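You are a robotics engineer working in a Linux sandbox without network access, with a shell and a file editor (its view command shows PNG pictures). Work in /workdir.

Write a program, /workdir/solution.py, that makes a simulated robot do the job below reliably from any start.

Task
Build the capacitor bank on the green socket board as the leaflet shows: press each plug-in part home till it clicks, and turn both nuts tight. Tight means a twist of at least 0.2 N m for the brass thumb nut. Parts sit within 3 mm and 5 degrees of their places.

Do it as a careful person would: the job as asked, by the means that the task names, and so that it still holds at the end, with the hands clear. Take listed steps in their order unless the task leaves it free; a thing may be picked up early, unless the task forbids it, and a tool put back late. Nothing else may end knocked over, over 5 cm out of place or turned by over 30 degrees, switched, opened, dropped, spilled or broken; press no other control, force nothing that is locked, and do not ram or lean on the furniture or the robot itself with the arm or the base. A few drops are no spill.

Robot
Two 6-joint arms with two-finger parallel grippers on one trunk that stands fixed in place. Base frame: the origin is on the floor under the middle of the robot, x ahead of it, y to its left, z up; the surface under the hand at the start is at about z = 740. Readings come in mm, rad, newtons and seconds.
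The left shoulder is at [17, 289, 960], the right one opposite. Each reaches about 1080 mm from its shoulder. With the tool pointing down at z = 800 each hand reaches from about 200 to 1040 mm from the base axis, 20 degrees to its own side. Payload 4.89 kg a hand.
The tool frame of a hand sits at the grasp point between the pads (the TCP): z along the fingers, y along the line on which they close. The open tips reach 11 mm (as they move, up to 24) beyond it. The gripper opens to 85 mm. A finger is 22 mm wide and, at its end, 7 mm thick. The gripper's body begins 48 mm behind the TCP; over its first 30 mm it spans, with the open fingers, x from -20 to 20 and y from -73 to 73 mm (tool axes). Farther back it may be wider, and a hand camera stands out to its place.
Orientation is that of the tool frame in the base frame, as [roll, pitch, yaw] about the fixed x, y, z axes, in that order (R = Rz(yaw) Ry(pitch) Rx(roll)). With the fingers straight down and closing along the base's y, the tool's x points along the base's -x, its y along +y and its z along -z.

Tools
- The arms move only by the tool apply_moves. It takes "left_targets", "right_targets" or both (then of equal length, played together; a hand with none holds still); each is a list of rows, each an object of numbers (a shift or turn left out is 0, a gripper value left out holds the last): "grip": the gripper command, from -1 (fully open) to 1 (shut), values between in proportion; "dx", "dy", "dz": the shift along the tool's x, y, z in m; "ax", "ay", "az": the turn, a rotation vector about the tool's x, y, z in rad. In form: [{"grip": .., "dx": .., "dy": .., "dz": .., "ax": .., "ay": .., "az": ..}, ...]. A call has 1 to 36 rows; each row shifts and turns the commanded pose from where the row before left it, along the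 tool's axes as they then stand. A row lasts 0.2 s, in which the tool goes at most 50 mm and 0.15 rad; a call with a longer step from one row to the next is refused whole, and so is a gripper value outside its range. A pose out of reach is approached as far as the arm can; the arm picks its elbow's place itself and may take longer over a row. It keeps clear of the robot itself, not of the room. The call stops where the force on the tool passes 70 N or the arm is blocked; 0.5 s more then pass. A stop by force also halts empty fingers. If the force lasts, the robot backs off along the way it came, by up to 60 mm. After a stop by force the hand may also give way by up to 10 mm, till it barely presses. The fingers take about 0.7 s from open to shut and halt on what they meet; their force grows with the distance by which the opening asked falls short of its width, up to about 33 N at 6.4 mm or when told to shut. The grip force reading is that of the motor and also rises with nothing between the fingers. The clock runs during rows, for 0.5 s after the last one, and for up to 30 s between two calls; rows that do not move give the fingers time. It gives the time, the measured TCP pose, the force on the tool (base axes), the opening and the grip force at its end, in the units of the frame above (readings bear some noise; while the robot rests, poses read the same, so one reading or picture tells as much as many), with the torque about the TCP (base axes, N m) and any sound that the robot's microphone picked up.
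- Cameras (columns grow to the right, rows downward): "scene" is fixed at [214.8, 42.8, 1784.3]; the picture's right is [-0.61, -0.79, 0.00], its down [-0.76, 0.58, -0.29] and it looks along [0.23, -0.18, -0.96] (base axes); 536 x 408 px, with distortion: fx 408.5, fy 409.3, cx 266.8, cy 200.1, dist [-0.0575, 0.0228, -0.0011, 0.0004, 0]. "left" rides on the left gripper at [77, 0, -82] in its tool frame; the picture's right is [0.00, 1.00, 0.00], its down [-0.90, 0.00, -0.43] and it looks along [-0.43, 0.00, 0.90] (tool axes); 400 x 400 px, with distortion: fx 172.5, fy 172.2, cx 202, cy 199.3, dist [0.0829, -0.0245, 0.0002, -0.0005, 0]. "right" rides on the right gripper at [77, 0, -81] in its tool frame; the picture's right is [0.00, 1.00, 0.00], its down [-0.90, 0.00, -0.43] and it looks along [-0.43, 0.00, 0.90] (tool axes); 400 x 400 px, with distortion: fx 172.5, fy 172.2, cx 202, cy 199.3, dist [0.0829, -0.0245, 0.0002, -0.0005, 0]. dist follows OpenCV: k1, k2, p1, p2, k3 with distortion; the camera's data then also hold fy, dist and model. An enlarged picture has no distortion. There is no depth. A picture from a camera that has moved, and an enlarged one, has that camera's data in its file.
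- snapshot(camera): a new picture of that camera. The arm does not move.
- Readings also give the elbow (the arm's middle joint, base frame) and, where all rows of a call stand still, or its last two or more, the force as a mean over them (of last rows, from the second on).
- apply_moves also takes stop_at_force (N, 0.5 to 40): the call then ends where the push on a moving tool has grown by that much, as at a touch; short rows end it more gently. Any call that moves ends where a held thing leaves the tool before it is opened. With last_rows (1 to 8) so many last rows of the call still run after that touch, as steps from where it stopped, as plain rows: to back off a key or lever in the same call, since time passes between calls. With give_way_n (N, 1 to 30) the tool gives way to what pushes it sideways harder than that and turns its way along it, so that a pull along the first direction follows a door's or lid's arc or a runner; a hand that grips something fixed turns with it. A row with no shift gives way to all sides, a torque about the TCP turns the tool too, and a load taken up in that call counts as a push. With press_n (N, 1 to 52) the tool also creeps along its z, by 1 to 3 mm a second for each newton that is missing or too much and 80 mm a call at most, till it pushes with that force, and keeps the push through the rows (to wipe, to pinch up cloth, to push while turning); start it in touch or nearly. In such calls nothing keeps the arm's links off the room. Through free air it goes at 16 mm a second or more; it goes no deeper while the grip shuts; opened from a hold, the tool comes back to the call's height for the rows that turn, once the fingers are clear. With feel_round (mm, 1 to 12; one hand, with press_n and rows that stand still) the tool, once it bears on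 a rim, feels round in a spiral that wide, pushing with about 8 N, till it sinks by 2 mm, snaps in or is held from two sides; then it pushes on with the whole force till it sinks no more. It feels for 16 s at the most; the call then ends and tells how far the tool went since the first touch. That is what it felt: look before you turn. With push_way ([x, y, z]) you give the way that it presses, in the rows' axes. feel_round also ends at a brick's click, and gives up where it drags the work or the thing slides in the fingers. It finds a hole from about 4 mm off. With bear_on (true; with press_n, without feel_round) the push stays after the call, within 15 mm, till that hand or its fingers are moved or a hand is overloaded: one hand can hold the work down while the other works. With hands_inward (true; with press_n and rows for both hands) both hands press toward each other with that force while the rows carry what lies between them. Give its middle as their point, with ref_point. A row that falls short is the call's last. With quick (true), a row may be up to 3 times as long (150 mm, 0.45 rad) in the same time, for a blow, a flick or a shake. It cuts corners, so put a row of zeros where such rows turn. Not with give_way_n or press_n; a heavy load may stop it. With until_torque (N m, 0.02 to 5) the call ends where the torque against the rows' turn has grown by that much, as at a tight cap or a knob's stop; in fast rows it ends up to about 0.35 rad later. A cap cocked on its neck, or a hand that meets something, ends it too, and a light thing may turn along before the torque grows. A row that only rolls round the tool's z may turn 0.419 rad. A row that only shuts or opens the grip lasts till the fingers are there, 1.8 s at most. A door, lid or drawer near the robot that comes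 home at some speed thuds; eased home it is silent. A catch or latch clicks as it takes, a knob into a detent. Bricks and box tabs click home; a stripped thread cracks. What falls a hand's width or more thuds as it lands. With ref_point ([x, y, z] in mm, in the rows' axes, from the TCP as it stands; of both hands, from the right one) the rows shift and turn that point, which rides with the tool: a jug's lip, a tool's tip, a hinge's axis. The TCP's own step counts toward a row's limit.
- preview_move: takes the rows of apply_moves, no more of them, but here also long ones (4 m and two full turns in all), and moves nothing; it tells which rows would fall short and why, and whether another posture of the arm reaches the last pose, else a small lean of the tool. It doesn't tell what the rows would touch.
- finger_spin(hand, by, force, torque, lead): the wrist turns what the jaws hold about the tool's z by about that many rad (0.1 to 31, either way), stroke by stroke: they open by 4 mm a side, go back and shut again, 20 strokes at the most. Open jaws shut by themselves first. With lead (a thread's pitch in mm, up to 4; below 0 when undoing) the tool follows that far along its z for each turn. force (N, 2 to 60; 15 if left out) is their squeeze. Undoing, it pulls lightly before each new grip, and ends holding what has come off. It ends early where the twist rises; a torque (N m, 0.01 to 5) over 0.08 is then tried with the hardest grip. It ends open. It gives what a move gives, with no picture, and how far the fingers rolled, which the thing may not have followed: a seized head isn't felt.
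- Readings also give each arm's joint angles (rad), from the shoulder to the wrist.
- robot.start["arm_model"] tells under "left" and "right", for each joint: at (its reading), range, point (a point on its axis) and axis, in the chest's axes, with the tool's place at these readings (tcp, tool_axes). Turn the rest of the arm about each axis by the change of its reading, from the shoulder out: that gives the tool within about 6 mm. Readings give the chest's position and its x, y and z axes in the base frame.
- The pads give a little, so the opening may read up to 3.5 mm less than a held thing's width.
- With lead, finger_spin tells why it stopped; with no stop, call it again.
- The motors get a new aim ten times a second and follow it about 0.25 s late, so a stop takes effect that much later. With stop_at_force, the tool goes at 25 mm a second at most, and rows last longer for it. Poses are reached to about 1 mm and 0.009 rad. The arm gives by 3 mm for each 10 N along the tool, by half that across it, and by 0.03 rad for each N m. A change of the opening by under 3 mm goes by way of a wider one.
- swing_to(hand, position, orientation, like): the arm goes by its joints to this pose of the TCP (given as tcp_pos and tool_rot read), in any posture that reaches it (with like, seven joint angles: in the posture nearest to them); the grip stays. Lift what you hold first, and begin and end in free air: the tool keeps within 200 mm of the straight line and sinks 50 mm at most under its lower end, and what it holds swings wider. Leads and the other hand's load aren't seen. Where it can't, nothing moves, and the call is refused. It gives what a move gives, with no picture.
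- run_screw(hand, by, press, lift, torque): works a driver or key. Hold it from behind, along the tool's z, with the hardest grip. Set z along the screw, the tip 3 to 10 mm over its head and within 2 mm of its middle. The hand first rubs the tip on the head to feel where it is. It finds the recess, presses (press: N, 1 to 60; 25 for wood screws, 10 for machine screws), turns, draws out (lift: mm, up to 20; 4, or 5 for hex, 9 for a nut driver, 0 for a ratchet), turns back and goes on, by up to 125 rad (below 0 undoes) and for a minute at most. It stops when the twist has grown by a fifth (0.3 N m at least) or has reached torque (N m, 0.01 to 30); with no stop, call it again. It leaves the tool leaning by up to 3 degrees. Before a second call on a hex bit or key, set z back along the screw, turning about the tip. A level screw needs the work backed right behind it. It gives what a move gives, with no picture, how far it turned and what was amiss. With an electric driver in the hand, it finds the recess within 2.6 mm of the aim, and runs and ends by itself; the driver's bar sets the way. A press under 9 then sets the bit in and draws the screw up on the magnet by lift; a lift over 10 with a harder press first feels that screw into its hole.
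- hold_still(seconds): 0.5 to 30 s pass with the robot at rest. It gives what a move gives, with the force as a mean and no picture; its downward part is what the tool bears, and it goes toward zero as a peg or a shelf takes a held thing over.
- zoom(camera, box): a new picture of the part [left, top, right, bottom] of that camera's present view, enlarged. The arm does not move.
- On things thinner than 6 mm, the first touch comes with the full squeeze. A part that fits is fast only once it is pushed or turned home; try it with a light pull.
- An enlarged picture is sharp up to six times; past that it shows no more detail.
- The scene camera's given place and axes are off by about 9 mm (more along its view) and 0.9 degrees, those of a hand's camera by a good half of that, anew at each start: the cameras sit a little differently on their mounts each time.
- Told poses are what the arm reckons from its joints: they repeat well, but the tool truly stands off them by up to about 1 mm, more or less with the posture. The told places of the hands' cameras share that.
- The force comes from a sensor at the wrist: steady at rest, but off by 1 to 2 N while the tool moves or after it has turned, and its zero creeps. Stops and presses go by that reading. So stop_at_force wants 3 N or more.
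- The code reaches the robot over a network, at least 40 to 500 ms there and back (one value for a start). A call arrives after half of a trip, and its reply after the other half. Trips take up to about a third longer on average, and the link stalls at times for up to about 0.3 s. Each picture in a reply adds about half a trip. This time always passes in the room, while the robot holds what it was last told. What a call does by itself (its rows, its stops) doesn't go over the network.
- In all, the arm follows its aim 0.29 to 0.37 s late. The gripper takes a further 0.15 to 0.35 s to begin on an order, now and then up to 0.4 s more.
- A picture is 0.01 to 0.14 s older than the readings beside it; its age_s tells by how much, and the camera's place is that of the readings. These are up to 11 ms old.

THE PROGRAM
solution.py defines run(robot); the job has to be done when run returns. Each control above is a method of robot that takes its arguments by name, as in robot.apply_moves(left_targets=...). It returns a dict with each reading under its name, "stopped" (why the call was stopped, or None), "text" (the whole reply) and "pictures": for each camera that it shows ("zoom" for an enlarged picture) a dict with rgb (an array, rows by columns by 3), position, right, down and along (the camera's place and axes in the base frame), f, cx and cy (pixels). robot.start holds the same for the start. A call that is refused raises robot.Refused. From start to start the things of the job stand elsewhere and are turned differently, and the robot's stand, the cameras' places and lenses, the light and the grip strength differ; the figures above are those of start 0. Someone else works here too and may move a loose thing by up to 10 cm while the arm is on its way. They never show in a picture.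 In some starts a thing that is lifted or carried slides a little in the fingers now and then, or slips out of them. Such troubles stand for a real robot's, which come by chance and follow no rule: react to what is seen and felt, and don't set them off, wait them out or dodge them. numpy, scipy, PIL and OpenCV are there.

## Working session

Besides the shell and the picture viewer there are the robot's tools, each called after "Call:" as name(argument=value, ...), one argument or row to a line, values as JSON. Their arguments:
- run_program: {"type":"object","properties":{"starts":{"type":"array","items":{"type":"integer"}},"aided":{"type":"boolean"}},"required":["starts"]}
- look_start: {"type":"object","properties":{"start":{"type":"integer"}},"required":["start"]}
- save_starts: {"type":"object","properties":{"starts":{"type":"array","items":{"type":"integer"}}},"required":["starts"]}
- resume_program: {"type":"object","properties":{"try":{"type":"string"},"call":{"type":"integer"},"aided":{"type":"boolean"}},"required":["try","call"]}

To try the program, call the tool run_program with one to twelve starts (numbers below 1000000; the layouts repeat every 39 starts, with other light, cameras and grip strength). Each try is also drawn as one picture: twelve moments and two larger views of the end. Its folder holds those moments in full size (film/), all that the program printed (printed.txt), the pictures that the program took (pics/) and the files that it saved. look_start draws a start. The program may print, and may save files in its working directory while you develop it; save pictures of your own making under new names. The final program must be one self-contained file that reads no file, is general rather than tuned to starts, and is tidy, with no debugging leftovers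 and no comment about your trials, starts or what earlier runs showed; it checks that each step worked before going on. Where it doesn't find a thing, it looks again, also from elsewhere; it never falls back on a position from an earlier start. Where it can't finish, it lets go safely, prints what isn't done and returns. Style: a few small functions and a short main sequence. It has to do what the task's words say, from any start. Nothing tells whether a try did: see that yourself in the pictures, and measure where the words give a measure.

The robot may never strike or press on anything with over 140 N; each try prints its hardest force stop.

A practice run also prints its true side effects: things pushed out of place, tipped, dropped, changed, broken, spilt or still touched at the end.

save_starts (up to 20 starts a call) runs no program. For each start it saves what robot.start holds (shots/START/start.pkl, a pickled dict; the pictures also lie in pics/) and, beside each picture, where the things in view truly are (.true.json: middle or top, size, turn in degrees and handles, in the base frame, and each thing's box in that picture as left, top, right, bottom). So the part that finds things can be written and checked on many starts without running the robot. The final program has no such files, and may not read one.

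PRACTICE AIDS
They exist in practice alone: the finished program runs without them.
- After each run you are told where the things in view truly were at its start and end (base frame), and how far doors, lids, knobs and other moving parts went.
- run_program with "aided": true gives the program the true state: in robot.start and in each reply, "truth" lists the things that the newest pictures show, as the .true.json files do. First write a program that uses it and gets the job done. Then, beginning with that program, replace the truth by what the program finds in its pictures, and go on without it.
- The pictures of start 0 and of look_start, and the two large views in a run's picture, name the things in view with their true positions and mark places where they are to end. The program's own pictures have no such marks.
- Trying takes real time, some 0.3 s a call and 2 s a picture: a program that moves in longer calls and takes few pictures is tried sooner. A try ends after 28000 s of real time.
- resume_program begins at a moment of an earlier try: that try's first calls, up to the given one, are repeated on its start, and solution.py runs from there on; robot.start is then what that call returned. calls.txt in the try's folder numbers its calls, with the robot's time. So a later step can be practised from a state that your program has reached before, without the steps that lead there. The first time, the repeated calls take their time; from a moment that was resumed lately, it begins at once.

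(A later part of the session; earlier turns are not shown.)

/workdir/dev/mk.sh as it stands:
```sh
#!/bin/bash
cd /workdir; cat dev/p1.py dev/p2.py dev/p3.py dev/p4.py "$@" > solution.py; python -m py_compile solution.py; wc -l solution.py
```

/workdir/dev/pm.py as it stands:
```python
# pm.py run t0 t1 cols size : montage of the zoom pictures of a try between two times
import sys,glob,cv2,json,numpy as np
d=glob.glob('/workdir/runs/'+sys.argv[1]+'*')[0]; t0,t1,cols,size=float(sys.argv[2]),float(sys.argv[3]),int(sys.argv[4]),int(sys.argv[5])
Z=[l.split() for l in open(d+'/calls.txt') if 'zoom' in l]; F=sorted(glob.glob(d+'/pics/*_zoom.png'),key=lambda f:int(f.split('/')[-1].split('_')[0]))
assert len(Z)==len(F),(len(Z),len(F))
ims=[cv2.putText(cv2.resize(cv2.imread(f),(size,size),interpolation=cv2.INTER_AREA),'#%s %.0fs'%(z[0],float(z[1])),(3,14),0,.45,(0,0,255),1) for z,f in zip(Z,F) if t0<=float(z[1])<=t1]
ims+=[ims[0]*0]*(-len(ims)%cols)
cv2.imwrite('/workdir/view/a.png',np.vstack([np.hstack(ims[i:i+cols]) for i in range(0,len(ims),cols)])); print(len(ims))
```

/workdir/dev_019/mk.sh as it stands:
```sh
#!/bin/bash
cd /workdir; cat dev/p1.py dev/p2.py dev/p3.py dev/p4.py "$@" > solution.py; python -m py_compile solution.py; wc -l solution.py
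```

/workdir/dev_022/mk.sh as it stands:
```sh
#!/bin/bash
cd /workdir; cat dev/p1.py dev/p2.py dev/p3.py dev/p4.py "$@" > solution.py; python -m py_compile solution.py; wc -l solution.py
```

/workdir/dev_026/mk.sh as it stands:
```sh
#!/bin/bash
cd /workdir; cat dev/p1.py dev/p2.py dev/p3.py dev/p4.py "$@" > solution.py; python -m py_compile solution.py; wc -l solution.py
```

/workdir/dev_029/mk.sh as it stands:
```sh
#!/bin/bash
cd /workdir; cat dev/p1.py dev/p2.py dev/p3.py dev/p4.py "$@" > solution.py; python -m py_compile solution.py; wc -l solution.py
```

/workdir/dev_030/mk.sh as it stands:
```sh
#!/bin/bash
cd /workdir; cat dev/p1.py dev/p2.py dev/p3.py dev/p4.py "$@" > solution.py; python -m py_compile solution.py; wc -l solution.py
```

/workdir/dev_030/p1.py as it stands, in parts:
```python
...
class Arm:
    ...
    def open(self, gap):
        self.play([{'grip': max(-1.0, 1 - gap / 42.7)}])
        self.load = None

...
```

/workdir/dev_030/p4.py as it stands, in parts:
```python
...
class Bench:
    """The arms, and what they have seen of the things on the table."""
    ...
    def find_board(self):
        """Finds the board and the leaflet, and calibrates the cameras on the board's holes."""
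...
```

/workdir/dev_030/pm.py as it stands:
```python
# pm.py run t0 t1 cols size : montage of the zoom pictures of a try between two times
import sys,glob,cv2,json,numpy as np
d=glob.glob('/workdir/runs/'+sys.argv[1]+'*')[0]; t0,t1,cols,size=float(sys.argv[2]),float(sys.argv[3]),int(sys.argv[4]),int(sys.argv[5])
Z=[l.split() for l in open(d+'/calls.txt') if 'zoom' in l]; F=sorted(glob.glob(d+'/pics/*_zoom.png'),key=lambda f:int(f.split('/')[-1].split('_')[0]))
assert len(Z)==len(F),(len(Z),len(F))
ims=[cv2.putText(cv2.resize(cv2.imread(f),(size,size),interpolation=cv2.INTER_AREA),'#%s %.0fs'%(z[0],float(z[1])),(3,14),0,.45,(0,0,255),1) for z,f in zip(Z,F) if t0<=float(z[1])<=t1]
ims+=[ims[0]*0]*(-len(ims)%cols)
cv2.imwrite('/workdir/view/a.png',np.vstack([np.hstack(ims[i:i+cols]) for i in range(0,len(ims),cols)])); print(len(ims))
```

View /workdir/runs/032_start15600/film.png

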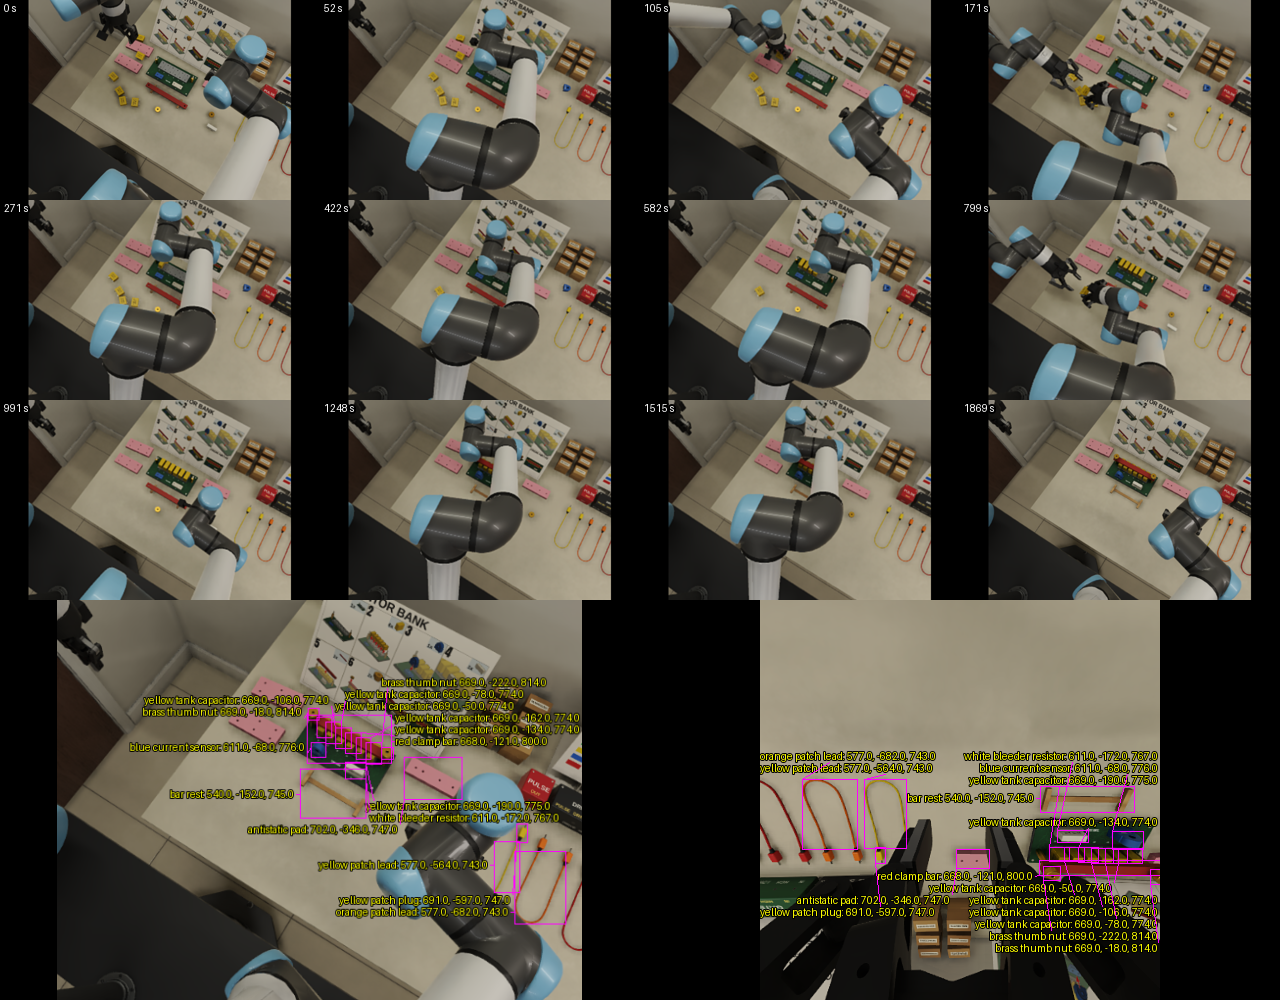

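Call:
run_program(
  starts=[30126,31336,32546,33757,34968,36178,37388,38599,39809,41019,42231,43441],
)

```text
start 30126: the program ran to its end; ended at 1510 s after 511 calls; force stops 0; side effects: none; picture: runs/033_start30126/film.png
truly, at the start (base frame, mm): red clamp bar middle [541.0, 54.0, 755.0], turned -90.0 degrees; yellow tank capacitor middle [795.0, 320.0, 750.0], turned -95.0 degrees; yellow tank capacitor middle [473.0, 46.0, 750.0], turned -98.0 degrees; yellow tank capacitor middle [444.0, 198.0, 750.0], turned 122.0 degrees; yellow tank capacitor middle [774.0, 83.0, 750.0], turned -22.0 degrees; yellow tank capacitor middle [523.0, 343.0, 750.0], turned -21.0 degrees; yellow tank capacitor middle [492.0, 298.0, 750.0], turned 157.0 degrees; blue current sensor middle [558.0, -180.0, 748.0], turned 151.0 degrees; white bleeder resistor middle [628.0, -138.0, 753.0], turned -66.0 degrees; brass thumb nut middle [534.0, -261.0, 749.0], turned -79.0 degrees; brass thumb nut middle [426.0, -98.0, 749.0], turned 130.0 degrees; antistatic pad middle [702.0, -196.0, 747.0], turned -90.0 degrees; antistatic pad middle [595.0, 258.0, 747.0], turned -90.0 degrees; socket board middle [650.0, 30.0, 778.0], turned -90.0 degrees; small parts carton middle [875.0, -258.0, 785.0], turned -90.0 degrees; yellow patch plug middle [691.0, -381.0, 747.0], turned -90.0 degrees
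truly, at the end (base frame, mm): red clamp bar middle [670.0, 30.0, 800.0], turned -90.0 degrees; yellow tank capacitor middle [669.0, 16.0, 774.0], turned 90.0 degrees; yellow tank capacitor middle [669.0, 44.0, 774.0], turned 90.0 degrees; yellow tank capacitor middle [669.0, 100.0, 774.0], turned 90.0 degrees; yellow tank capacitor middle [669.0, 72.0, 774.0], turned -90.0 degrees; yellow tank capacitor middle [669.0, -12.0, 774.0], turned -90.0 degrees; yellow tank capacitor middle [669.0, -40.0, 775.0], turned -90.0 degrees; blue current sensor middle [611.0, 82.0, 776.0], turned 90.0 degrees; white bleeder resistor middle [611.0, -23.0, 767.0], turned -90.0 degrees; brass thumb nut middle [669.0, 132.0, 814.0], turned 21.0 degrees; brass thumb nut middle [669.0, -72.0, 814.0], turned 107.0 degrees; yellow patch lead middle [576.0, -414.0, 743.0]; orange patch lead middle [576.0, -532.0, 743.0]; antistatic pad middle [595.0, 258.0, 747.0], turned -90.0 degrees; yellow patch plug middle [691.0, -381.0, 747.0], turned -90.0 degrees; yellow patch plug middle [691.0, -447.0, 747.0], turned -90.0 degrees
Setback: the thumb nut has slipped.
The capacitor bank is built.

start 31336: the program ran to its end; ended at 1231 s after 441 calls; force stops 0; side effects: none; picture: runs/033_start31336/film.png
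truly, at the start (base frame, mm): red clamp bar middle [530.0, 98.0, 755.0], turned -90.0 degrees; yellow tank capacitor middle [527.0, 278.0, 750.0], turned 152.0 degrees; yellow tank capacitor middle [509.0, 371.0, 750.0], turned 180.0 degrees; yellow tank capacitor middle [521.0, -136.0, 750.0], turned -149.0 degrees; yellow tank capacitor middle [817.0, 359.0, 750.0], turned -17.0 degrees; yellow tank capacitor middle [453.0, 161.0, 750.0], turned -58.0 degrees; yellow tank capacitor middle [759.0, 59.0, 750.0], turned -24.0 degrees; blue current sensor middle [742.0, -52.0, 748.0], turned 49.0 degrees; white bleeder resistor middle [561.0, -175.0, 753.0], turned -169.0 degrees; brass thumb nut middle [784.0, -192.0, 749.0], turned 151.0 degrees; brass thumb nut middle [479.0, -80.0, 749.0], turned 141.0 degrees; antistatic pad middle [702.0, 308.0, 747.0], turned -90.0 degrees; antistatic pad middle [595.0, 308.0, 747.0], turned -90.0 degrees; antistatic pad middle [702.0, -146.0, 747.0], turned -90.0 degrees; yellow patch plug middle [690.0, -331.0, 747.0], turned -90.0 degrees; yellow patch lead middle [576.0, -364.0, 743.0]
truly, at the end (base frame, mm): red clamp bar middle [668.0, 80.0, 800.0], turned -90.0 degrees; yellow tank capacitor middle [669.0, 122.0, 775.0], turned 90.0 degrees; yellow tank capacitor middle [668.0, 94.0, 775.0], turned 90.0 degrees; yellow tank capacitor middle [669.0, 10.0, 774.0], turned 90.0 degrees; yellow tank capacitor middle [669.0, 150.0, 774.0], turned 90.0 degrees; yellow tank capacitor middle [669.0, 38.0, 775.0], turned -90.0 degrees; yellow tank capacitor middle [669.0, 66.0, 774.0], turned -90.0 degrees; blue current sensor middle [611.0, 132.0, 776.0], turned -90.0 degrees; white bleeder resistor middle [610.0,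 27.0, 768.0], turned -90.0 degrees; brass thumb nut middle [669.0, 182.0, 814.0], turned 130.0 degrees; brass thumb nut middle [668.0, -22.0, 814.0], turned 112.0 degrees; yellow patch lead middle [576.0, -364.0, 743.0]; orange patch lead middle [576.0, -482.0, 743.0]; antistatic pad middle [595.0, 308.0, 747.0], turned -90.0 degrees; yellow patch plug middle [690.0, -397.0, 747.0], turned -90.0 degrees; orange patch plug middle [690.0, -449.0, 747.0], turned -90.0 degrees
The capacitor bank is built.

start 32546: the program ran to its end; ended at 1245 s after 465 calls; force stops 0; side effects: none; picture: runs/033_start32546/film.png
truly, at the start (base frame, mm): red clamp bar middle [543.0, 46.0, 755.0], turned -89.0 degrees; yellow tank capacitor middle [473.0, 101.0, 750.0], turned -170.0 degrees; yellow tank capacitor middle [470.0, 313.0, 750.0], turned -12.0 degrees; yellow tank capacitor middle [451.0, 20.0, 750.0], turned 170.0 degrees; yellow tank capacitor middle [397.0, 197.0, 750.0], turned -45.0 degrees; yellow tank capacitor middle [791.0, 179.0, 750.0], turned -14.0 degrees; yellow tank capacitor middle [792.0, 97.0, 750.0], turned 161.0 degrees; blue current sensor middle [618.0, -206.0, 748.0], turned 123.0 degrees; white bleeder resistor middle [568.0, -309.0, 753.0], turned -115.0 degrees; brass thumb nut middle [504.0, -114.0, 749.0], turned 163.0 degrees; brass thumb nut middle [759.0, -12.0, 749.0], turned 91.0 degrees; antistatic pad middle [702.0, -196.0, 747.0], turned -90.0 degrees; antistatic pad middle [595.0, 258.0, 747.0], turned -90.0 degrees; antistatic pad middle [702.0, 258.0, 747.0], turned -90.0 degrees; socket board middle [650.0, 30.0, 778.0], turned -90.0 degrees; bar rest middle [543.0, 46.0, 745.0], turned -89.0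 degrees
truly, at the end (base frame, mm): red clamp bar middle [666.0, 28.0, 800.0], turned -89.0 degrees; yellow tank capacitor middle [666.0, 15.0, 774.0], turned 92.0 degrees; yellow tank capacitor middle [668.0, -41.0, 774.0], turned -88.0 degrees; yellow tank capacitor middle [664.0, 71.0, 774.0], turned -88.0 degrees; yellow tank capacitor middle [667.0, -13.0, 774.0], turned 92.0 degrees; yellow tank capacitor middle [664.0, 99.0, 774.0], turned 92.0 degrees; yellow tank capacitor middle [665.0, 43.0, 774.0], turned 92.0 degrees; blue current sensor middle [606.0, 79.0, 776.0], turned 91.0 degrees; white bleeder resistor middle [609.0, -25.0, 767.0], turned -88.0 degrees; brass thumb nut middle [669.0, -73.0, 814.0], turned 138.0 degrees; brass thumb nut middle [663.0, 131.0, 814.0], turned 73.0 degrees; yellow patch lead middle [576.0, -414.0, 743.0]; orange patch lead middle [576.0, -532.0, 743.0]; antistatic pad middle [595.0, 258.0, 747.0], turned -90.0 degrees; yellow patch plug middle [690.0, -381.0, 747.0], turned -90.0 degrees; yellow patch plug middle [690.0, -447.0, 747.0], turned -90.0 degrees
The capacitor bank is built.

start 33757: the program ran to its end; ended at 1514 s after 455 calls; force stops 0; side effects: none; picture: runs/033_start33757/film.png
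truly, at the start (base frame, mm): red clamp bar middle [480.0, -20.0, 755.0], turned -100.0 degrees; yellow tank capacitor middle [335.0, 85.0, 750.0], turned -48.0 degrees; yellow tank capacitor middle [366.0, -78.0, 750.0], turned 148.0 degrees; yellow tank capacitor middle [528.0, 160.0, 767.0], turned -88.0 degrees; yellow tank capacitor middle [428.0, 108.0, 750.0], turned -65.0 degrees; yellow tank capacitor middle [695.0, 111.0, 750.0], turned 120.0 degrees; yellow tank capacitor middle [737.0, 226.0, 750.0], turned -52.0 degrees; blue current sensor middle [724.0, -231.0, 748.0], turned 153.0 degrees; white bleeder resistor middle [719.0, -93.0, 753.0], turned 21.0 degrees; brass thumb nut middle [551.0, -207.0, 749.0], turned 107.0 degrees; brass thumb nut middle [502.0, -260.0, 749.0], turned -118.0 degrees; antistatic pad middle [526.0, 210.0, 747.0], turned -88.0 degrees; antistatic pad middle [652.0, 208.0, 747.0], turned -90.0 degrees; small parts carton middle [825.0, -392.0, 785.0], turned -88.0 degrees; yellow patch plug middle [640.0, -431.0, 747.0], turned -90.0 degrees; small parts carton middle [825.0, -308.0, 785.0], turned -90.0 degrees
truly, at the end (base frame, mm): red clamp bar middle [619.0, -19.0, 800.0], turned -90.0 degrees; yellow tank capacitor middle [619.0, -6.0, 774.0], turned -90.0 degrees; yellow tank capacitor middle [619.0, -62.0, 774.0], turned 90.0 degrees; yellow tank capacitor middle [619.0, -34.0, 774.0], turned -90.0 degrees; yellow tank capacitor middle [620.0, -90.0, 774.0], turned 90.0 degrees; yellow tank capacitor middle [619.0, 22.0, 774.0], turned -90.0 degrees; yellow tank capacitor middle [619.0, 50.0, 774.0], turned -90.0 degrees; blue current sensor middle [561.0, 32.0, 776.0], turned -90.0 degrees; white bleeder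 resistor middle [561.0, -72.0, 767.0], turned 90.0 degrees; brass thumb nut middle [619.0, 82.0, 814.0], turned 84.0 degrees; brass thumb nut middle [619.0, -122.0, 814.0], turned -129.0 degrees; yellow patch lead middle [526.0, -464.0, 743.0]; yellow patch plug middle [640.0, -431.0, 747.0], turned -90.0 degrees; orange patch lead middle [526.0, -582.0, 743.0]; antistatic pad middle [526.0, 210.0, 747.0], turned -88.0 degrees; orange patch plug middle [640.0, -549.0, 747.0], turned -90.0 degrees
Setback: the capacitor is no longer where it was.
The capacitor bank is built.

start 34968: the program ran to its end; ended at 1467 s after 483 calls; force stops 0; side effects: none; picture: runs/033_start34968/film.png
truly, at the start (base frame, mm): red clamp bar middle [593.0, 5.0, 755.0], turned -87.0 degrees; yellow tank capacitor middle [679.0, 256.0, 763.0], turned 95.0 degrees; yellow tank capacitor middle [686.0, 183.0, 755.0], turned -48.0 degrees; yellow tank capacitor middle [883.0, 303.0, 750.0], turned -47.0 degrees; yellow tank capacitor middle [497.0, 224.0, 750.0], turned -76.0 degrees; yellow tank capacitor middle [787.0, 237.0, 755.0], turned 178.0 degrees; yellow tank capacitor middle [445.0, 312.0, 750.0], turned -5.0 degrees; blue current sensor middle [546.0, -176.0, 748.0], turned 23.0 degrees; white bleeder resistor middle [518.0, -19.0, 753.0], turned -65.0 degrees; brass thumb nut middle [798.0, 151.0, 749.0], turned 78.0 degrees; brass thumb nut middle [639.0, -156.0, 749.0], turned -164.0 degrees; antistatic pad middle [630.0, 258.0, 747.0], turned -80.0 degrees; antistatic pad middle [739.0, 261.0, 747.0], turned -93.0 degrees; bar rest middle [593.0, 5.0, 745.0], turned -87.0 degrees; antistatic pad middle [752.0, -196.0, 747.0], turned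 -90.0 degrees; socket board middle [700.0, 30.0, 778.0], turned -90.0 degrees
truly, at the end (base frame, mm): red clamp bar middle [720.0, 30.0, 800.0], turned -90.0 degrees; yellow tank capacitor middle [720.0, -12.0, 774.0], turned 90.0 degrees; yellow tank capacitor middle [720.0, -40.0, 774.0], turned 90.0 degrees; yellow tank capacitor middle [719.0, 72.0, 774.0], turned 90.0 degrees; yellow tank capacitor middle [719.0, 44.0, 774.0], turned -90.0 degrees; yellow tank capacitor middle [720.0, 16.0, 774.0], turned -90.0 degrees; yellow tank capacitor middle [718.0, 100.0, 774.0], turned 90.0 degrees; blue current sensor middle [661.0, 82.0, 776.0], turned -90.0 degrees; white bleeder resistor middle [662.0, -22.0, 767.0], turned -90.0 degrees; brass thumb nut middle [720.0, -72.0, 814.0], turned 97.0 degrees; brass thumb nut middle [718.0, 132.0, 814.0], turned -173.0 degrees; yellow patch lead middle [626.0, -414.0, 743.0]; orange patch lead middle [626.0, -532.0, 743.0]; antistatic pad middle [630.0, 258.0, 747.0], turned -80.0 degrees; yellow patch plug middle [740.0, -381.0, 747.0], turned -90.0 degrees; yellow patch plug middle [740.0, -447.0, 747.0], turned -90.0 degrees
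Setback: the capacitor needs a better grip.
Setback: the capacitor needs a better grip.
The capacitor bank is built.

start 36178: the program ran to its end; ended at 1161 s after 434 calls; force stops 0; side effects: none; picture: runs/033_start36178/film.png
truly, at the start (base frame, mm): red clamp bar middle [496.0, -53.0, 755.0], turned -90.0 degrees; yellow tank capacitor middle [416.0, 35.0, 750.0], turned -27.0 degrees; yellow tank capacitor middle [420.0, 101.0, 750.0], turned -127.0 degrees; yellow tank capacitor middle [396.0, 238.0, 750.0], turned 152.0 degrees; yellow tank capacitor middle [809.0, 246.0, 750.0], turned 168.0 degrees; yellow tank capacitor middle [704.0, 175.0, 750.0], turned 85.0 degrees; yellow tank capacitor middle [589.0, 151.0, 750.0], turned -112.0 degrees; blue current sensor middle [700.0, 76.0, 748.0], turned -121.0 degrees; white bleeder resistor middle [524.0, -258.0, 753.0], turned 122.0 degrees; brass thumb nut middle [380.0, -23.0, 749.0], turned -150.0 degrees; brass thumb nut middle [709.0, -112.0, 749.0], turned -99.0 degrees; small parts carton middle [825.0, -308.0, 785.0], turned -90.0 degrees; antistatic pad middle [652.0, -246.0, 747.0], turned -90.0 degrees; small parts carton middle [825.0, -392.0, 785.0], turned -88.0 degrees; yellow patch plug middle [641.0, -431.0, 747.0], turned -90.0 degrees; small parts carton middle [825.0, -308.0, 755.0], turned -88.0 degrees
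truly, at the end (base frame, mm): red clamp bar middle [617.0, -21.0, 800.0], turned -89.0 degrees; yellow tank capacitor middle [619.0, -91.0, 775.0], turned 91.0 degrees; yellow tank capacitor middle [619.0, -63.0, 774.0], turned -89.0 degrees; yellow tank capacitor middle [617.0, 21.0, 774.0], turned -89.0 degrees; yellow tank capacitor middle [616.0, 49.0, 775.0], turned -89.0 degrees; yellow tank capacitor middle [617.0, -7.0, 774.0], turned -89.0 degrees; yellow tank capacitor middle [618.0, -35.0, 775.0], turned 91.0 degrees; blue current sensor middle [559.0, 30.0, 776.0], turned 91.0 degrees; white bleeder resistor middle [561.0, -74.0, 767.0], turned 91.0 degrees; brass thumb nut middle [616.0, 81.0, 814.0], turned -178.0 degrees; brass thumb nut middle [620.0, -123.0, 814.0], turned -140.0 degrees; yellow patch lead middle [526.0, -464.0, 743.0]; yellow patch plug middle [641.0, -431.0, 747.0], turned -90.0 degrees; orange patch lead middle [527.0, -582.0, 743.0]; antistatic pad middle [540.0, 209.0, 747.0], turned -93.0 degrees; yellow patch plug middle [641.0, -497.0, 747.0], turned -90.0 degrees
The capacitor bank is built.

start 37388: the program ran to its end; ended at 1430 s after 788 calls; force stops 0; side effects: none; picture: runs/033_start37388/film.png
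truly, at the start (base frame, mm): red clamp bar middle [538.0, 50.0, 755.0], turned -96.0 degrees; yellow tank capacitor middle [418.0, 227.0, 750.0], turned -150.0 degrees; yellow tank capacitor middle [476.0, 3.0, 750.0], turned -58.0 degrees; yellow tank capacitor middle [748.0, 39.0, 750.0], turned 67.0 degrees; yellow tank capacitor middle [702.0, 331.0, 767.0], turned -88.0 degrees; yellow tank capacitor middle [762.0, 108.0, 750.0], turned -66.0 degrees; yellow tank capacitor middle [422.0, 139.0, 750.0], turned -111.0 degrees; blue current sensor middle [537.0, -110.0, 748.0], turned -130.0 degrees; white bleeder resistor middle [411.0, -61.0, 753.0], turned -148.0 degrees; brass thumb nut middle [525.0, -176.0, 749.0], turned 126.0 degrees; brass thumb nut middle [768.0, -302.0, 749.0], turned -97.0 degrees; antistatic pad middle [595.0, 258.0, 747.0], turned -90.0 degrees; bar rest middle [538.0, 50.0, 745.0], turned -96.0 degrees; antistatic pad middle [704.0, 281.0, 747.0], turned -88.0 degrees; socket board middle [650.0, 30.0, 778.0], turned -90.0 degrees; yellow patch lead middle [576.0, -414.0, 743.0]
truly, at the end (base frame, mm): red clamp bar middle [579.0, 49.0, 751.0], turned -90.0 degrees; yellow tank capacitor middle [670.0, -40.0, 774.0], turned 90.0 degrees; yellow tank capacitor middle [670.0, -12.0, 774.0], turned 90.0 degrees; yellow tank capacitor middle [670.0, 44.0, 774.0], turned -90.0 degrees; yellow tank capacitor middle [670.0, 72.0, 774.0], turned -90.0 degrees; yellow tank capacitor middle [670.0, 16.0, 775.0], turned -90.0 degrees; yellow tank capacitor middle [670.0, 100.0, 775.0], turned -90.0 degrees; blue current sensor middle [612.0, 82.0, 776.0], turned 90.0 degrees; white bleeder resistor middle [612.0, -22.0, 767.0],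 turned -90.0 degrees; brass thumb nut middle [525.0, -176.0, 749.0], turned 126.0 degrees; brass thumb nut middle [768.0, -302.0, 749.0], turned -97.0 degrees; yellow patch lead middle [576.0, -414.0, 743.0]; orange patch lead middle [576.0, -532.0, 743.0]; antistatic pad middle [595.0, 258.0, 747.0], turned -90.0 degrees; yellow patch plug middle [690.0, -381.0, 747.0], turned -90.0 degrees; yellow patch plug middle [690.0, -447.0, 747.0], turned -90.0 degrees
Setback: the clamp bar has slipped.
Setback: no clamp bar could be lifted.
Setback: no clamp bar could be lifted.
Setback: no clamp bar could be lifted.
Setback: no clamp bar could be lifted.
Setback: no clamp bar could be lifted.
Setback: no clamp bar could be lifted.
Setback: no clamp bar could be lifted.
Setback: no clamp bar could be lifted.
Setback: no clamp bar could be lifted.
Setback: no clamp bar could be lifted.
Setback: no clamp bar could be lifted.
Setback: no clamp bar could be lifted.
Setback: no clamp bar could be lifted.
Setback: no clamp bar could be lifted.
Setback: no clamp bar could be lifted.
Not fitted: clamp bar, thumb nut, thumb nut

start 38599: the program ran to its end; ended at 1258 s after 472 calls; force stops 0; side effects: none; picture: runs/033_start38599/film.png
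truly, at the start (base frame, mm): red clamp bar middle [491.0, 26.0, 755.0], turned -92.0 degrees; yellow tank capacitor middle [416.0, 57.0, 750.0], turned -92.0 degrees; yellow tank capacitor middle [719.0, 117.0, 750.0], turned -57.0 degrees; yellow tank capacitor middle [360.0, 136.0, 750.0], turned -16.0 degrees; yellow tank capacitor middle [719.0, 301.0, 750.0], turned 69.0 degrees; yellow tank capacitor middle [453.0, 159.0, 750.0], turned 50.0 degrees; yellow tank capacitor middle [679.0, 169.0, 750.0], turned -44.0 degrees; blue current sensor middle [521.0, -268.0, 748.0], turned 5.0 degrees; white bleeder resistor middle [594.0, -149.0, 753.0], turned -147.0 degrees; brass thumb nut middle [432.0, -7.0, 749.0], turned 77.0 degrees; brass thumb nut middle [532.0, -180.0, 749.0], turned 38.0 degrees; antistatic pad middle [652.0, -196.0, 747.0], turned -90.0 degrees; small parts carton middle [825.0, -258.0, 785.0], turned -90.0 degrees; yellow patch plug middle [640.0, -381.0, 747.0], turned -90.0 degrees; small parts carton middle [825.0, -342.0, 785.0], turned -88.0 degrees; small parts carton middle [825.0, -258.0, 755.0], turned -88.0 degrees
truly, at the end (base frame, mm): red clamp bar middle [618.0, 31.0, 800.0], turned -90.0 degrees; yellow tank capacitor middle [619.0, 100.0, 774.0], turned 90.0 degrees; yellow tank capacitor middle [619.0, -12.0, 774.0], turned 90.0 degrees; yellow tank capacitor middle [619.0, 44.0, 774.0], turned -90.0 degrees; yellow tank capacitor middle [619.0, 72.0, 774.0], turned 90.0 degrees; yellow tank capacitor middle [619.0, -40.0, 774.0], turned -90.0 degrees; yellow tank capacitor middle [619.0, 16.0, 774.0], turned -90.0 degrees; blue current sensor middle [561.0, 82.0, 776.0], turned -90.0 degrees; white bleeder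 resistor middle [561.0, -22.0, 768.0], turned -90.0 degrees; brass thumb nut middle [619.0, 132.0, 814.0], turned 65.0 degrees; brass thumb nut middle [619.0, -72.0, 814.0], turned -3.0 degrees; yellow patch lead middle [526.0, -414.0, 743.0]; orange patch lead middle [526.0, -532.0, 743.0]; antistatic pad middle [545.0, 258.0, 747.0], turned -90.0 degrees; yellow patch plug middle [640.0, -381.0, 747.0], turned -90.0 degrees; yellow patch plug middle [640.0, -447.0, 747.0], turned -90.0 degrees
Setback: the capacitor is no longer where it was.
The capacitor bank is built.

start 39809: the program ran to its end; ended at 1580 s after 470 calls; force stops 0; side effects: none; picture: runs/033_start39809/film.png
truly, at the start (base frame, mm): red clamp bar middle [493.0, -13.0, 755.0], turned -88.0 degrees; yellow tank capacitor middle [431.0, 193.0, 750.0], turned 28.0 degrees; yellow tank capacitor middle [371.0, 33.0, 750.0], turned -110.0 degrees; yellow tank capacitor middle [415.0, -181.0, 750.0], turned -2.0 degrees; yellow tank capacitor middle [717.0, 171.0, 750.0], turned -88.0 degrees; yellow tank capacitor middle [610.0, 166.0, 755.0], turned 180.0 degrees; yellow tank capacitor middle [753.0, 231.0, 750.0], turned 95.0 degrees; blue current sensor middle [688.0, -361.0, 748.0], turned 76.0 degrees; white bleeder resistor middle [500.0, -214.0, 753.0], turned 73.0 degrees; brass thumb nut middle [340.0, -109.0, 749.0], turned -131.0 degrees; brass thumb nut middle [367.0, -44.0, 749.0], turned -41.0 degrees; antistatic pad middle [654.0, 208.0, 747.0], turned -88.0 degrees; antistatic pad middle [652.0, -246.0, 747.0], turned -90.0 degrees; antistatic pad middle [545.0, 208.0, 747.0], turned -90.0 degrees; small parts carton middle [825.0, -308.0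, 785.0], turned -90.0 degrees; yellow patch plug middle [640.0, -431.0, 747.0], turned -90.0 degrees
truly, at the end (base frame, mm): red clamp bar middle [618.0, -21.0, 800.0], turned -90.0 degrees; yellow tank capacitor middle [618.0, 22.0, 774.0], turned -90.0 degrees; yellow tank capacitor middle [618.0, -34.0, 774.0], turned 90.0 degrees; yellow tank capacitor middle [619.0, 50.0, 774.0], turned -90.0 degrees; yellow tank capacitor middle [619.0, -90.0, 774.0], turned -90.0 degrees; yellow tank capacitor middle [619.0, -6.0, 774.0], turned 90.0 degrees; yellow tank capacitor middle [619.0, -62.0, 774.0], turned -90.0 degrees; blue current sensor middle [560.0, 32.0, 776.0], turned 90.0 degrees; white bleeder resistor middle [561.0, -72.0, 767.0], turned 90.0 degrees; brass thumb nut middle [618.0, 82.0, 814.0], turned -159.0 degrees; brass thumb nut middle [619.0, -122.0, 814.0], turned -57.0 degrees; yellow patch lead middle [526.0, -464.0, 743.0]; yellow patch plug middle [640.0, -431.0, 747.0], turned -90.0 degrees; orange patch lead middle [526.0, -582.0, 743.0]; antistatic pad middle [545.0, 208.0, 747.0], turned -90.0 degrees; yellow patch plug middle [640.0, -497.0, 747.0], turned -90.0 degrees
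Setback: the thumb nut is no longer where it was.
The capacitor bank is built.

start 41019: the program ran to its end; ended at 1300 s after 441 calls; force stops 0; side effects: none; picture: runs/033_start41019/film.png
truly, at the start (base frame, mm): red clamp bar middle [439.0, -26.0, 755.0], turned -81.0 degrees; yellow tank capacitor middle [338.0, 146.0, 750.0], turned 79.0 degrees; yellow tank capacitor middle [730.0, 152.0, 755.0], turned 5.0 degrees; yellow tank capacitor middle [388.0, 202.0, 750.0], turned 17.0 degrees; yellow tank capacitor middle [773.0, 295.0, 750.0], turned -91.0 degrees; yellow tank capacitor middle [523.0, 79.0, 754.0], turned -180.0 degrees; yellow tank capacitor middle [614.0, 293.0, 750.0], turned 148.0 degrees; blue current sensor middle [453.0, -309.0, 748.0], turned -175.0 degrees; white bleeder resistor middle [593.0, -211.0, 753.0], turned -125.0 degrees; brass thumb nut middle [693.0, 52.0, 749.0], turned -80.0 degrees; brass thumb nut middle [549.0, -314.0, 749.0], turned -67.0 degrees; antistatic pad middle [652.0, -246.0, 747.0], turned -90.0 degrees; antistatic pad middle [545.0, 208.0, 747.0], turned -90.0 degrees; yellow patch plug middle [640.0, -431.0, 747.0], turned -90.0 degrees; socket board middle [600.0, -20.0, 778.0], turned -90.0 degrees; small parts carton middle [825.0, -308.0, 785.0], turned -90.0 degrees
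truly, at the end (base frame, mm): red clamp bar middle [619.0, -20.0, 800.0], turned -90.0 degrees; yellow tank capacitor middle [620.0, -61.0, 774.0], turned 90.0 degrees; yellow tank capacitor middle [619.0, 23.0, 774.0], turned -90.0 degrees; yellow tank capacitor middle [620.0, -89.0, 774.0], turned -90.0 degrees; yellow tank capacitor middle [619.0, -33.0, 774.0], turned -90.0 degrees; yellow tank capacitor middle [619.0, 51.0, 774.0], turned 90.0 degrees; yellow tank capacitor middle [619.0, -5.0, 774.0], turned -90.0 degrees; blue current sensor middle [561.0, 32.0, 776.0], turned -89.0 degrees; white bleeder resistor middle [562.0, -72.0, 767.0], turned -90.0 degrees; brass thumb nut middle [620.0, -121.0, 814.0], turned -104.0 degrees; brass thumb nut middle [618.0, 83.0, 814.0], turned -124.0 degrees; yellow patch lead middle [526.0, -464.0, 743.0]; yellow patch plug middle [640.0, -431.0, 747.0], turned -90.0 degrees; orange patch lead middle [526.0, -582.0, 743.0]; yellow patch plug middle [640.0, -497.0, 747.0], turned -90.0 degrees; antistatic pad middle [545.0, 208.0, 747.0], turned -90.0 degrees
The capacitor bank is built.

start 42231: the program ran to its end; ended at 1477 s after 504 calls; force stops 0; side effects: none; picture: runs/033_start42231/film.png
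truly, at the start (base frame, mm): red clamp bar middle [592.0, 26.0, 755.0], turned -91.0 degrees; yellow tank capacitor middle [544.0, 325.0, 750.0], turned 153.0 degrees; yellow tank capacitor middle [790.0, 260.0, 750.0], turned -10.0 degrees; yellow tank capacitor middle [469.0, 360.0, 750.0], turned 152.0 degrees; yellow tank capacitor middle [519.0, 158.0, 750.0], turned 70.0 degrees; yellow tank capacitor middle [697.0, 395.0, 750.0], turned -164.0 degrees; yellow tank capacitor middle [553.0, 41.0, 750.0], turned 120.0 degrees; blue current sensor middle [704.0, -128.0, 748.0], turned 165.0 degrees; white bleeder resistor middle [657.0, -175.0, 753.0], turned 92.0 degrees; brass thumb nut middle [563.0, -221.0, 749.0], turned -128.0 degrees; brass thumb nut middle [576.0, -125.0, 749.0], turned 64.0 degrees; antistatic pad middle [645.0, 308.0, 747.0], turned -90.0 degrees; antistatic pad middle [720.0, 292.0, 747.0], turned -90.0 degrees; socket board middle [700.0, 80.0, 778.0], turned -90.0 degrees; bar rest middle [589.0, 27.0, 745.0], turned -89.0 degrees; antistatic pad middle [763.0, -174.0, 747.0], turned -73.0 degrees
truly, at the end (base frame, mm): red clamp bar middle [719.0, 80.0, 800.0], turned -91.0 degrees; yellow tank capacitor middle [719.0, 67.0, 775.0], turned -90.0 degrees; yellow tank capacitor middle [719.0, 151.0, 774.0], turned 90.0 degrees; yellow tank capacitor middle [719.0, 39.0, 774.0], turned -90.0 degrees; yellow tank capacitor middle [719.0, 123.0, 774.0], turned -90.0 degrees; yellow tank capacitor middle [719.0, 95.0, 775.0], turned -90.0 degrees; yellow tank capacitor middle [718.0, 11.0, 774.0], turned 90.0 degrees; blue current sensor middle [661.0, 133.0, 776.0], turned -90.0 degrees; white bleeder resistor middle [660.0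, 29.0, 767.0], turned 90.0 degrees; brass thumb nut middle [719.0, 183.0, 814.0], turned 24.0 degrees; brass thumb nut middle [718.0, -21.0, 814.0], turned 37.0 degrees; yellow patch lead middle [626.0, -364.0, 743.0]; orange patch lead middle [626.0, -482.0, 743.0]; antistatic pad middle [645.0, 308.0, 747.0], turned -90.0 degrees; yellow patch plug middle [740.0, -397.0, 747.0], turned -90.0 degrees; antistatic pad middle [720.0, 292.0, 747.0], turned -90.0 degrees
Setback: the sensor needs a better grip.
The capacitor bank is built.

start 43441: the program ran to its end; ended at 1211 s after 475 calls; force stops 0; side effects: none; picture: runs/033_start43441/film.png
truly, at the start (base frame, mm): red clamp bar middle [435.0, -4.0, 755.0], turned -109.0 degrees; yellow tank capacitor middle [582.0, 328.0, 750.0], turned 2.0 degrees; yellow tank capacitor middle [715.0, -31.0, 750.0], turned -127.0 degrees; yellow tank capacitor middle [342.0, 181.0, 750.0], turned 47.0 degrees; yellow tank capacitor middle [719.0, 84.0, 750.0], turned -35.0 degrees; yellow tank capacitor middle [418.0, 234.0, 750.0], turned 99.0 degrees; yellow tank capacitor middle [352.0, 83.0, 750.0], turned -49.0 degrees; blue current sensor middle [493.0, -196.0, 748.0], turned -130.0 degrees; white bleeder resistor middle [570.0, -199.0, 753.0], turned 159.0 degrees; brass thumb nut middle [492.0, -280.0, 749.0], turned -5.0 degrees; brass thumb nut middle [576.0, -138.0, 749.0], turned 60.0 degrees; antistatic pad middle [652.0, 258.0, 747.0], turned -90.0 degrees; antistatic pad middle [533.0, 255.0, 747.0], turned -81.0 degrees; socket board middle [600.0, 30.0, 778.0], turned -90.0 degrees; leaflet middle [844.0, 30.0, 873.0], turned -90.0 degrees; yellow patch lead middle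 [526.0, -414.0, 743.0]
truly, at the end (base frame, mm): red clamp bar middle [620.0, 30.0, 800.0], turned -90.0 degrees; yellow tank capacitor middle [619.0, 44.0, 774.0], turned -90.0 degrees; yellow tank capacitor middle [620.0, -40.0, 774.0], turned 90.0 degrees; yellow tank capacitor middle [619.0, 72.0, 774.0], turned -90.0 degrees; yellow tank capacitor middle [619.0, 16.0, 775.0], turned 90.0 degrees; yellow tank capacitor middle [619.0, 100.0, 774.0], turned -90.0 degrees; yellow tank capacitor middle [620.0, -12.0, 775.0], turned 90.0 degrees; blue current sensor middle [561.0, 82.0, 776.0], turned 91.0 degrees; white bleeder resistor middle [561.0, -22.0, 767.0], turned 90.0 degrees; brass thumb nut middle [619.0, 132.0, 814.0], turned -31.0 degrees; brass thumb nut middle [619.0, -72.0, 814.0], turned 19.0 degrees; yellow patch lead middle [526.0, -414.0, 743.0]; orange patch lead middle [526.0, -532.0, 743.0]; antistatic pad middle [533.0, 255.0, 747.0], turned -81.0 degrees; yellow patch plug middle [640.0, -381.0, 747.0], turned -90.0 degrees; yellow patch plug middle [640.0, -447.0, 747.0], turned -90.0 degrees
Setback: the capacitor is no longer where it was.
The capacitor bank is built.
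```

```bash
cd /workdir && awk '$2>680 && $2<860 && /zoom/{printf "%s:%s ",$1,$2}' runs/033_start37388/calls.txt; echo; python dev/pm.py 033_start37388 690 830 6 300
```

```text
340:685.9 342:687.9 347:697.9 356:713.4 357:713.7 360:718.8 361:719.1 364:723.0 365:723.4 368:727.3 369:727.6 372:746.8 374:748.7 376:750.8 379:754.4 381:756.4 384:762.0 385:762.3 388:766.6 389:767.0 392:770.9 393:771.2 396:775.1 397:775.5 400:798.9 403:802.0 405:804.0 407:805.7 409:807.7 412:813.1 413:813.5 416:817.6 417:817.9 420:821.8 421:822.2 424:826.1 425:826.5 428:847.9 431:851.0 433:853.0 436:856.4 438:858.5 
36
```

View /workdir/view/a.png

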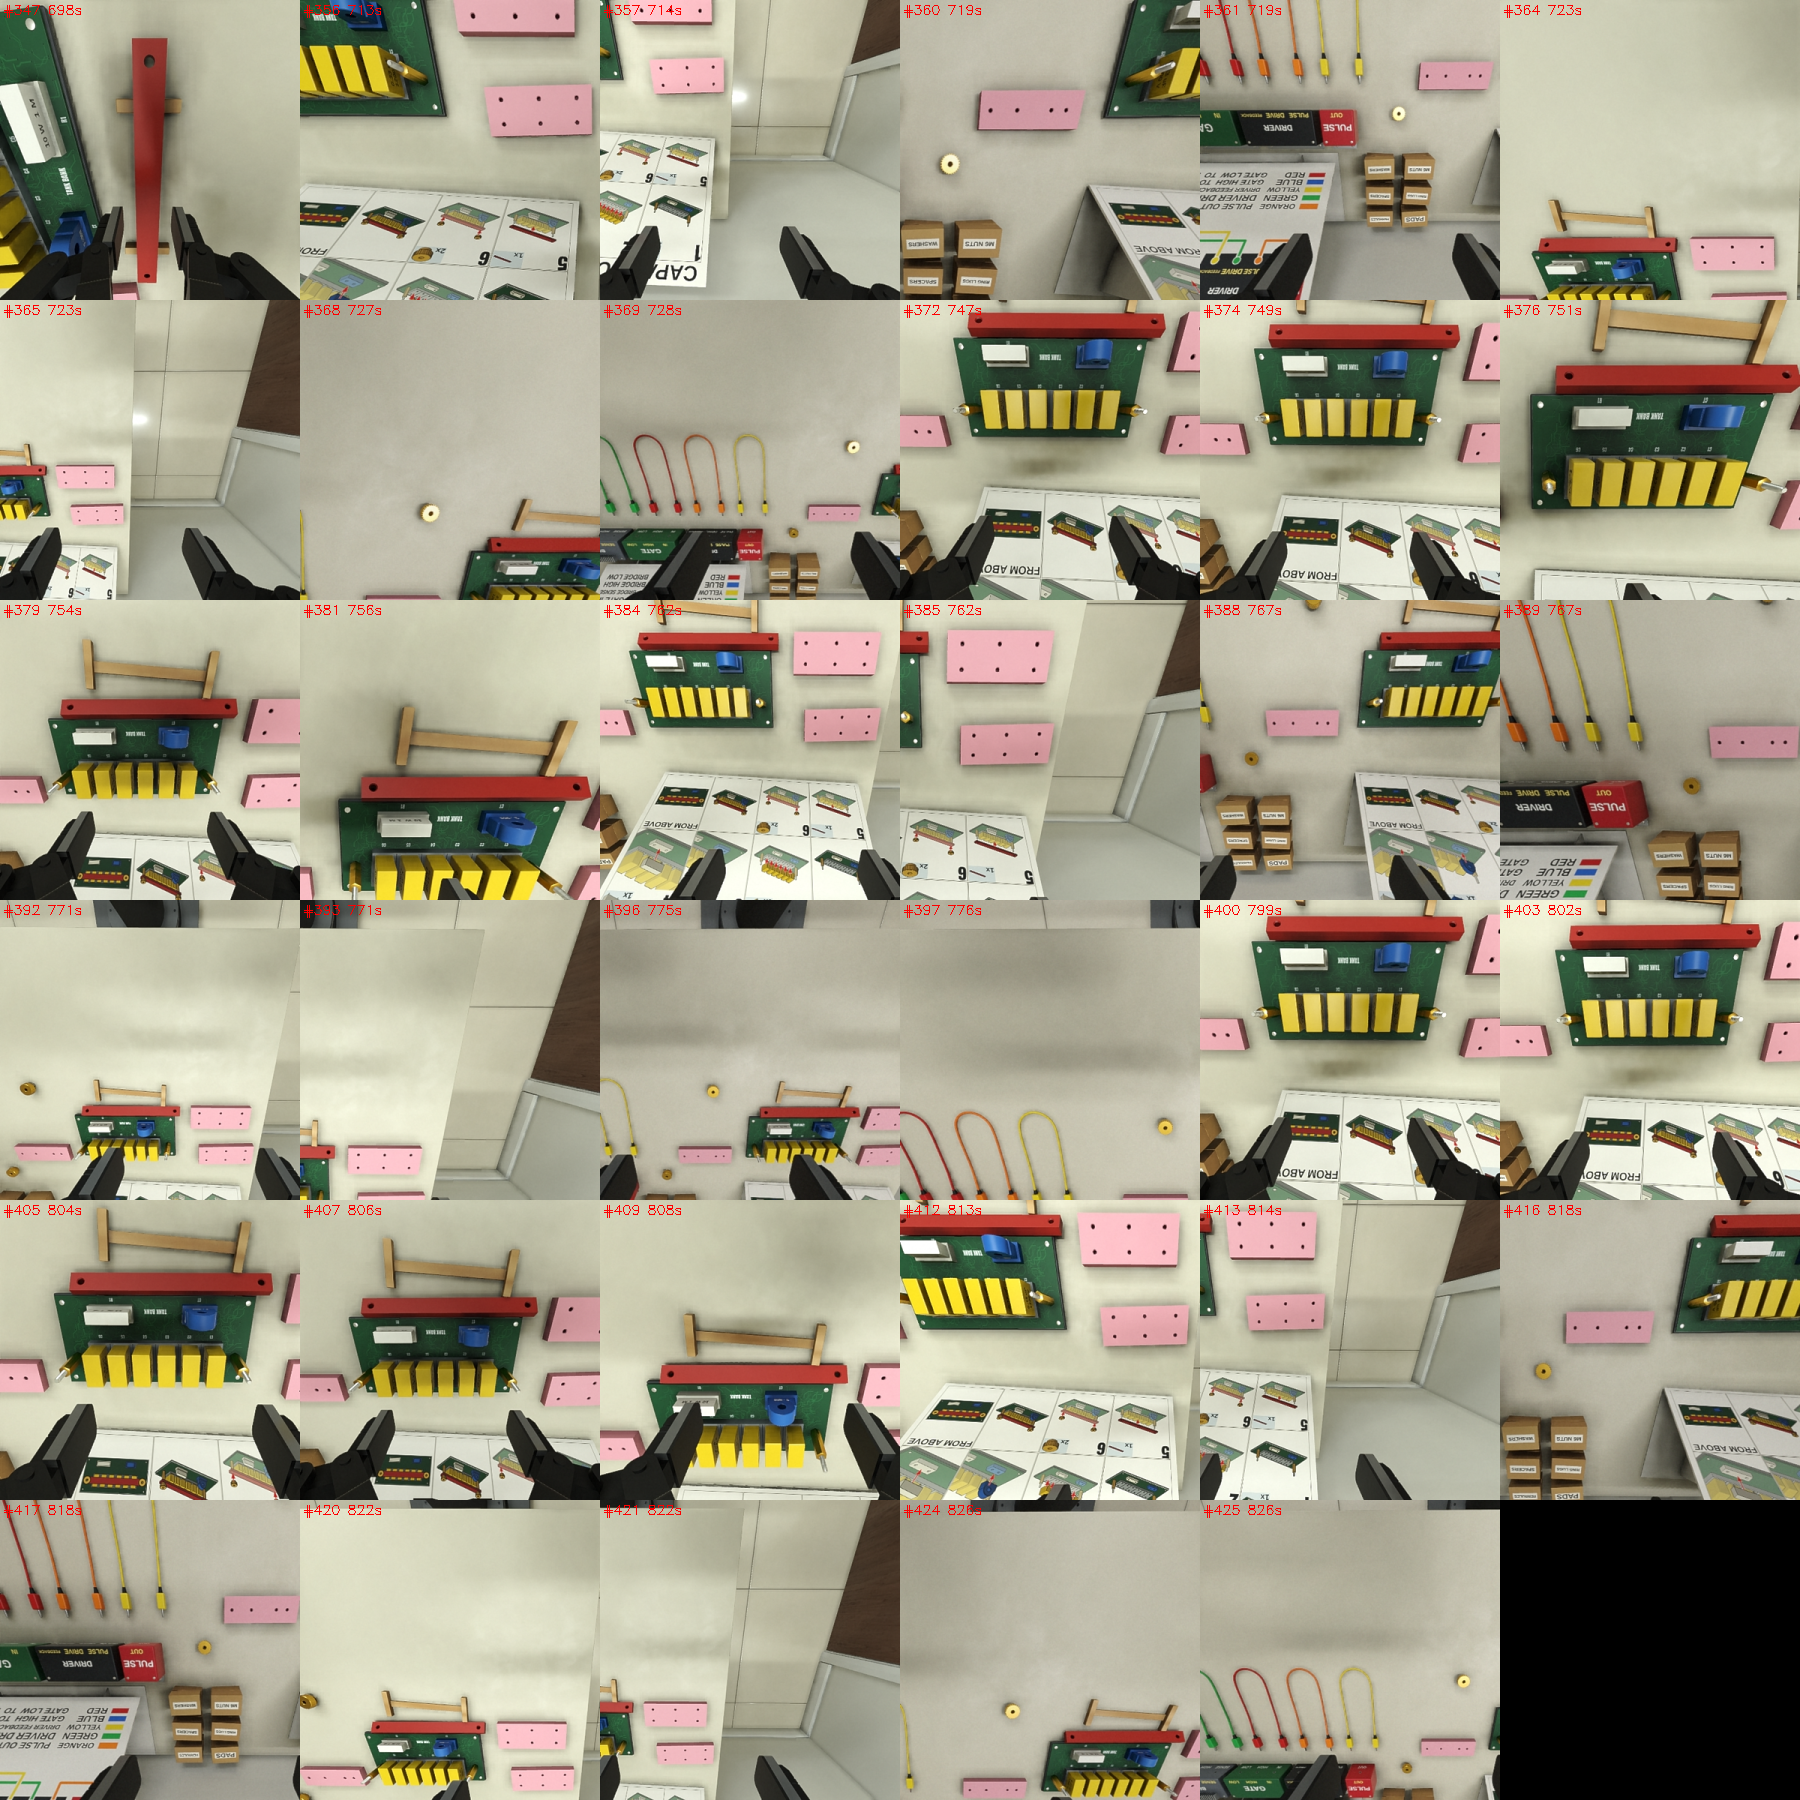

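```bash
cd /workdir && sed -n 330,357p runs/033_start37388/calls.txt | tr '\n' ';'; cat > dev/cal.py <<'EOF'


# ================= DEV ONLY: dump the calibration
import pickle
def run(robot):
    b = Bench(robot); b.find_board()
    lens = {a.name: {**{k: v for k, v in a.lens.items() if k != 'rgb'}} for a in b.arms}
    pickle.dump(dict(model=robot.start['arm_model'], lens=lens, mounts=[a.mount for a in b.arms], offsets=[a.offset for a in b.arms],
                     tints=[a.table_tint for a in b.arms], board=b.board, leaflet=b.leaflet,
                     loose=[(p.kind.name, p.pose, p.score) for p in b.loose]), open('cal.pkl', 'wb'))
    print('saved')
EOF
dev/mk.sh dev/cal.py
```

```text
330 665.8 s apply_moves;331 670.6 s apply_moves;332 672.2 s apply_moves;333 673.9 s apply_moves;334 674.1 s zoom;335 675.7 s apply_moves;336 679.0 s apply_moves;337 679.2 s zoom;338 682.8 s apply_moves;339 685.6 s apply_moves;340 685.9 s zoom;341 687.7 s apply_moves;342 687.9 s zoom;343 690.1 s apply_moves;344 691.5 s apply_moves;345 694.6 s apply_moves;346 697.6 s apply_moves;347 697.9 s zoom;348 700.5 s apply_moves;349 701.9 s apply_moves;350 703.6 s apply_moves;351 705.9 s apply_moves;352 706.9 s apply_moves;353 708.2 s apply_moves;354 711.3 s apply_moves;355 713.1 s apply_moves;356 713.4 s zoom;357 713.7 s zoom;1504 solution.py
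```

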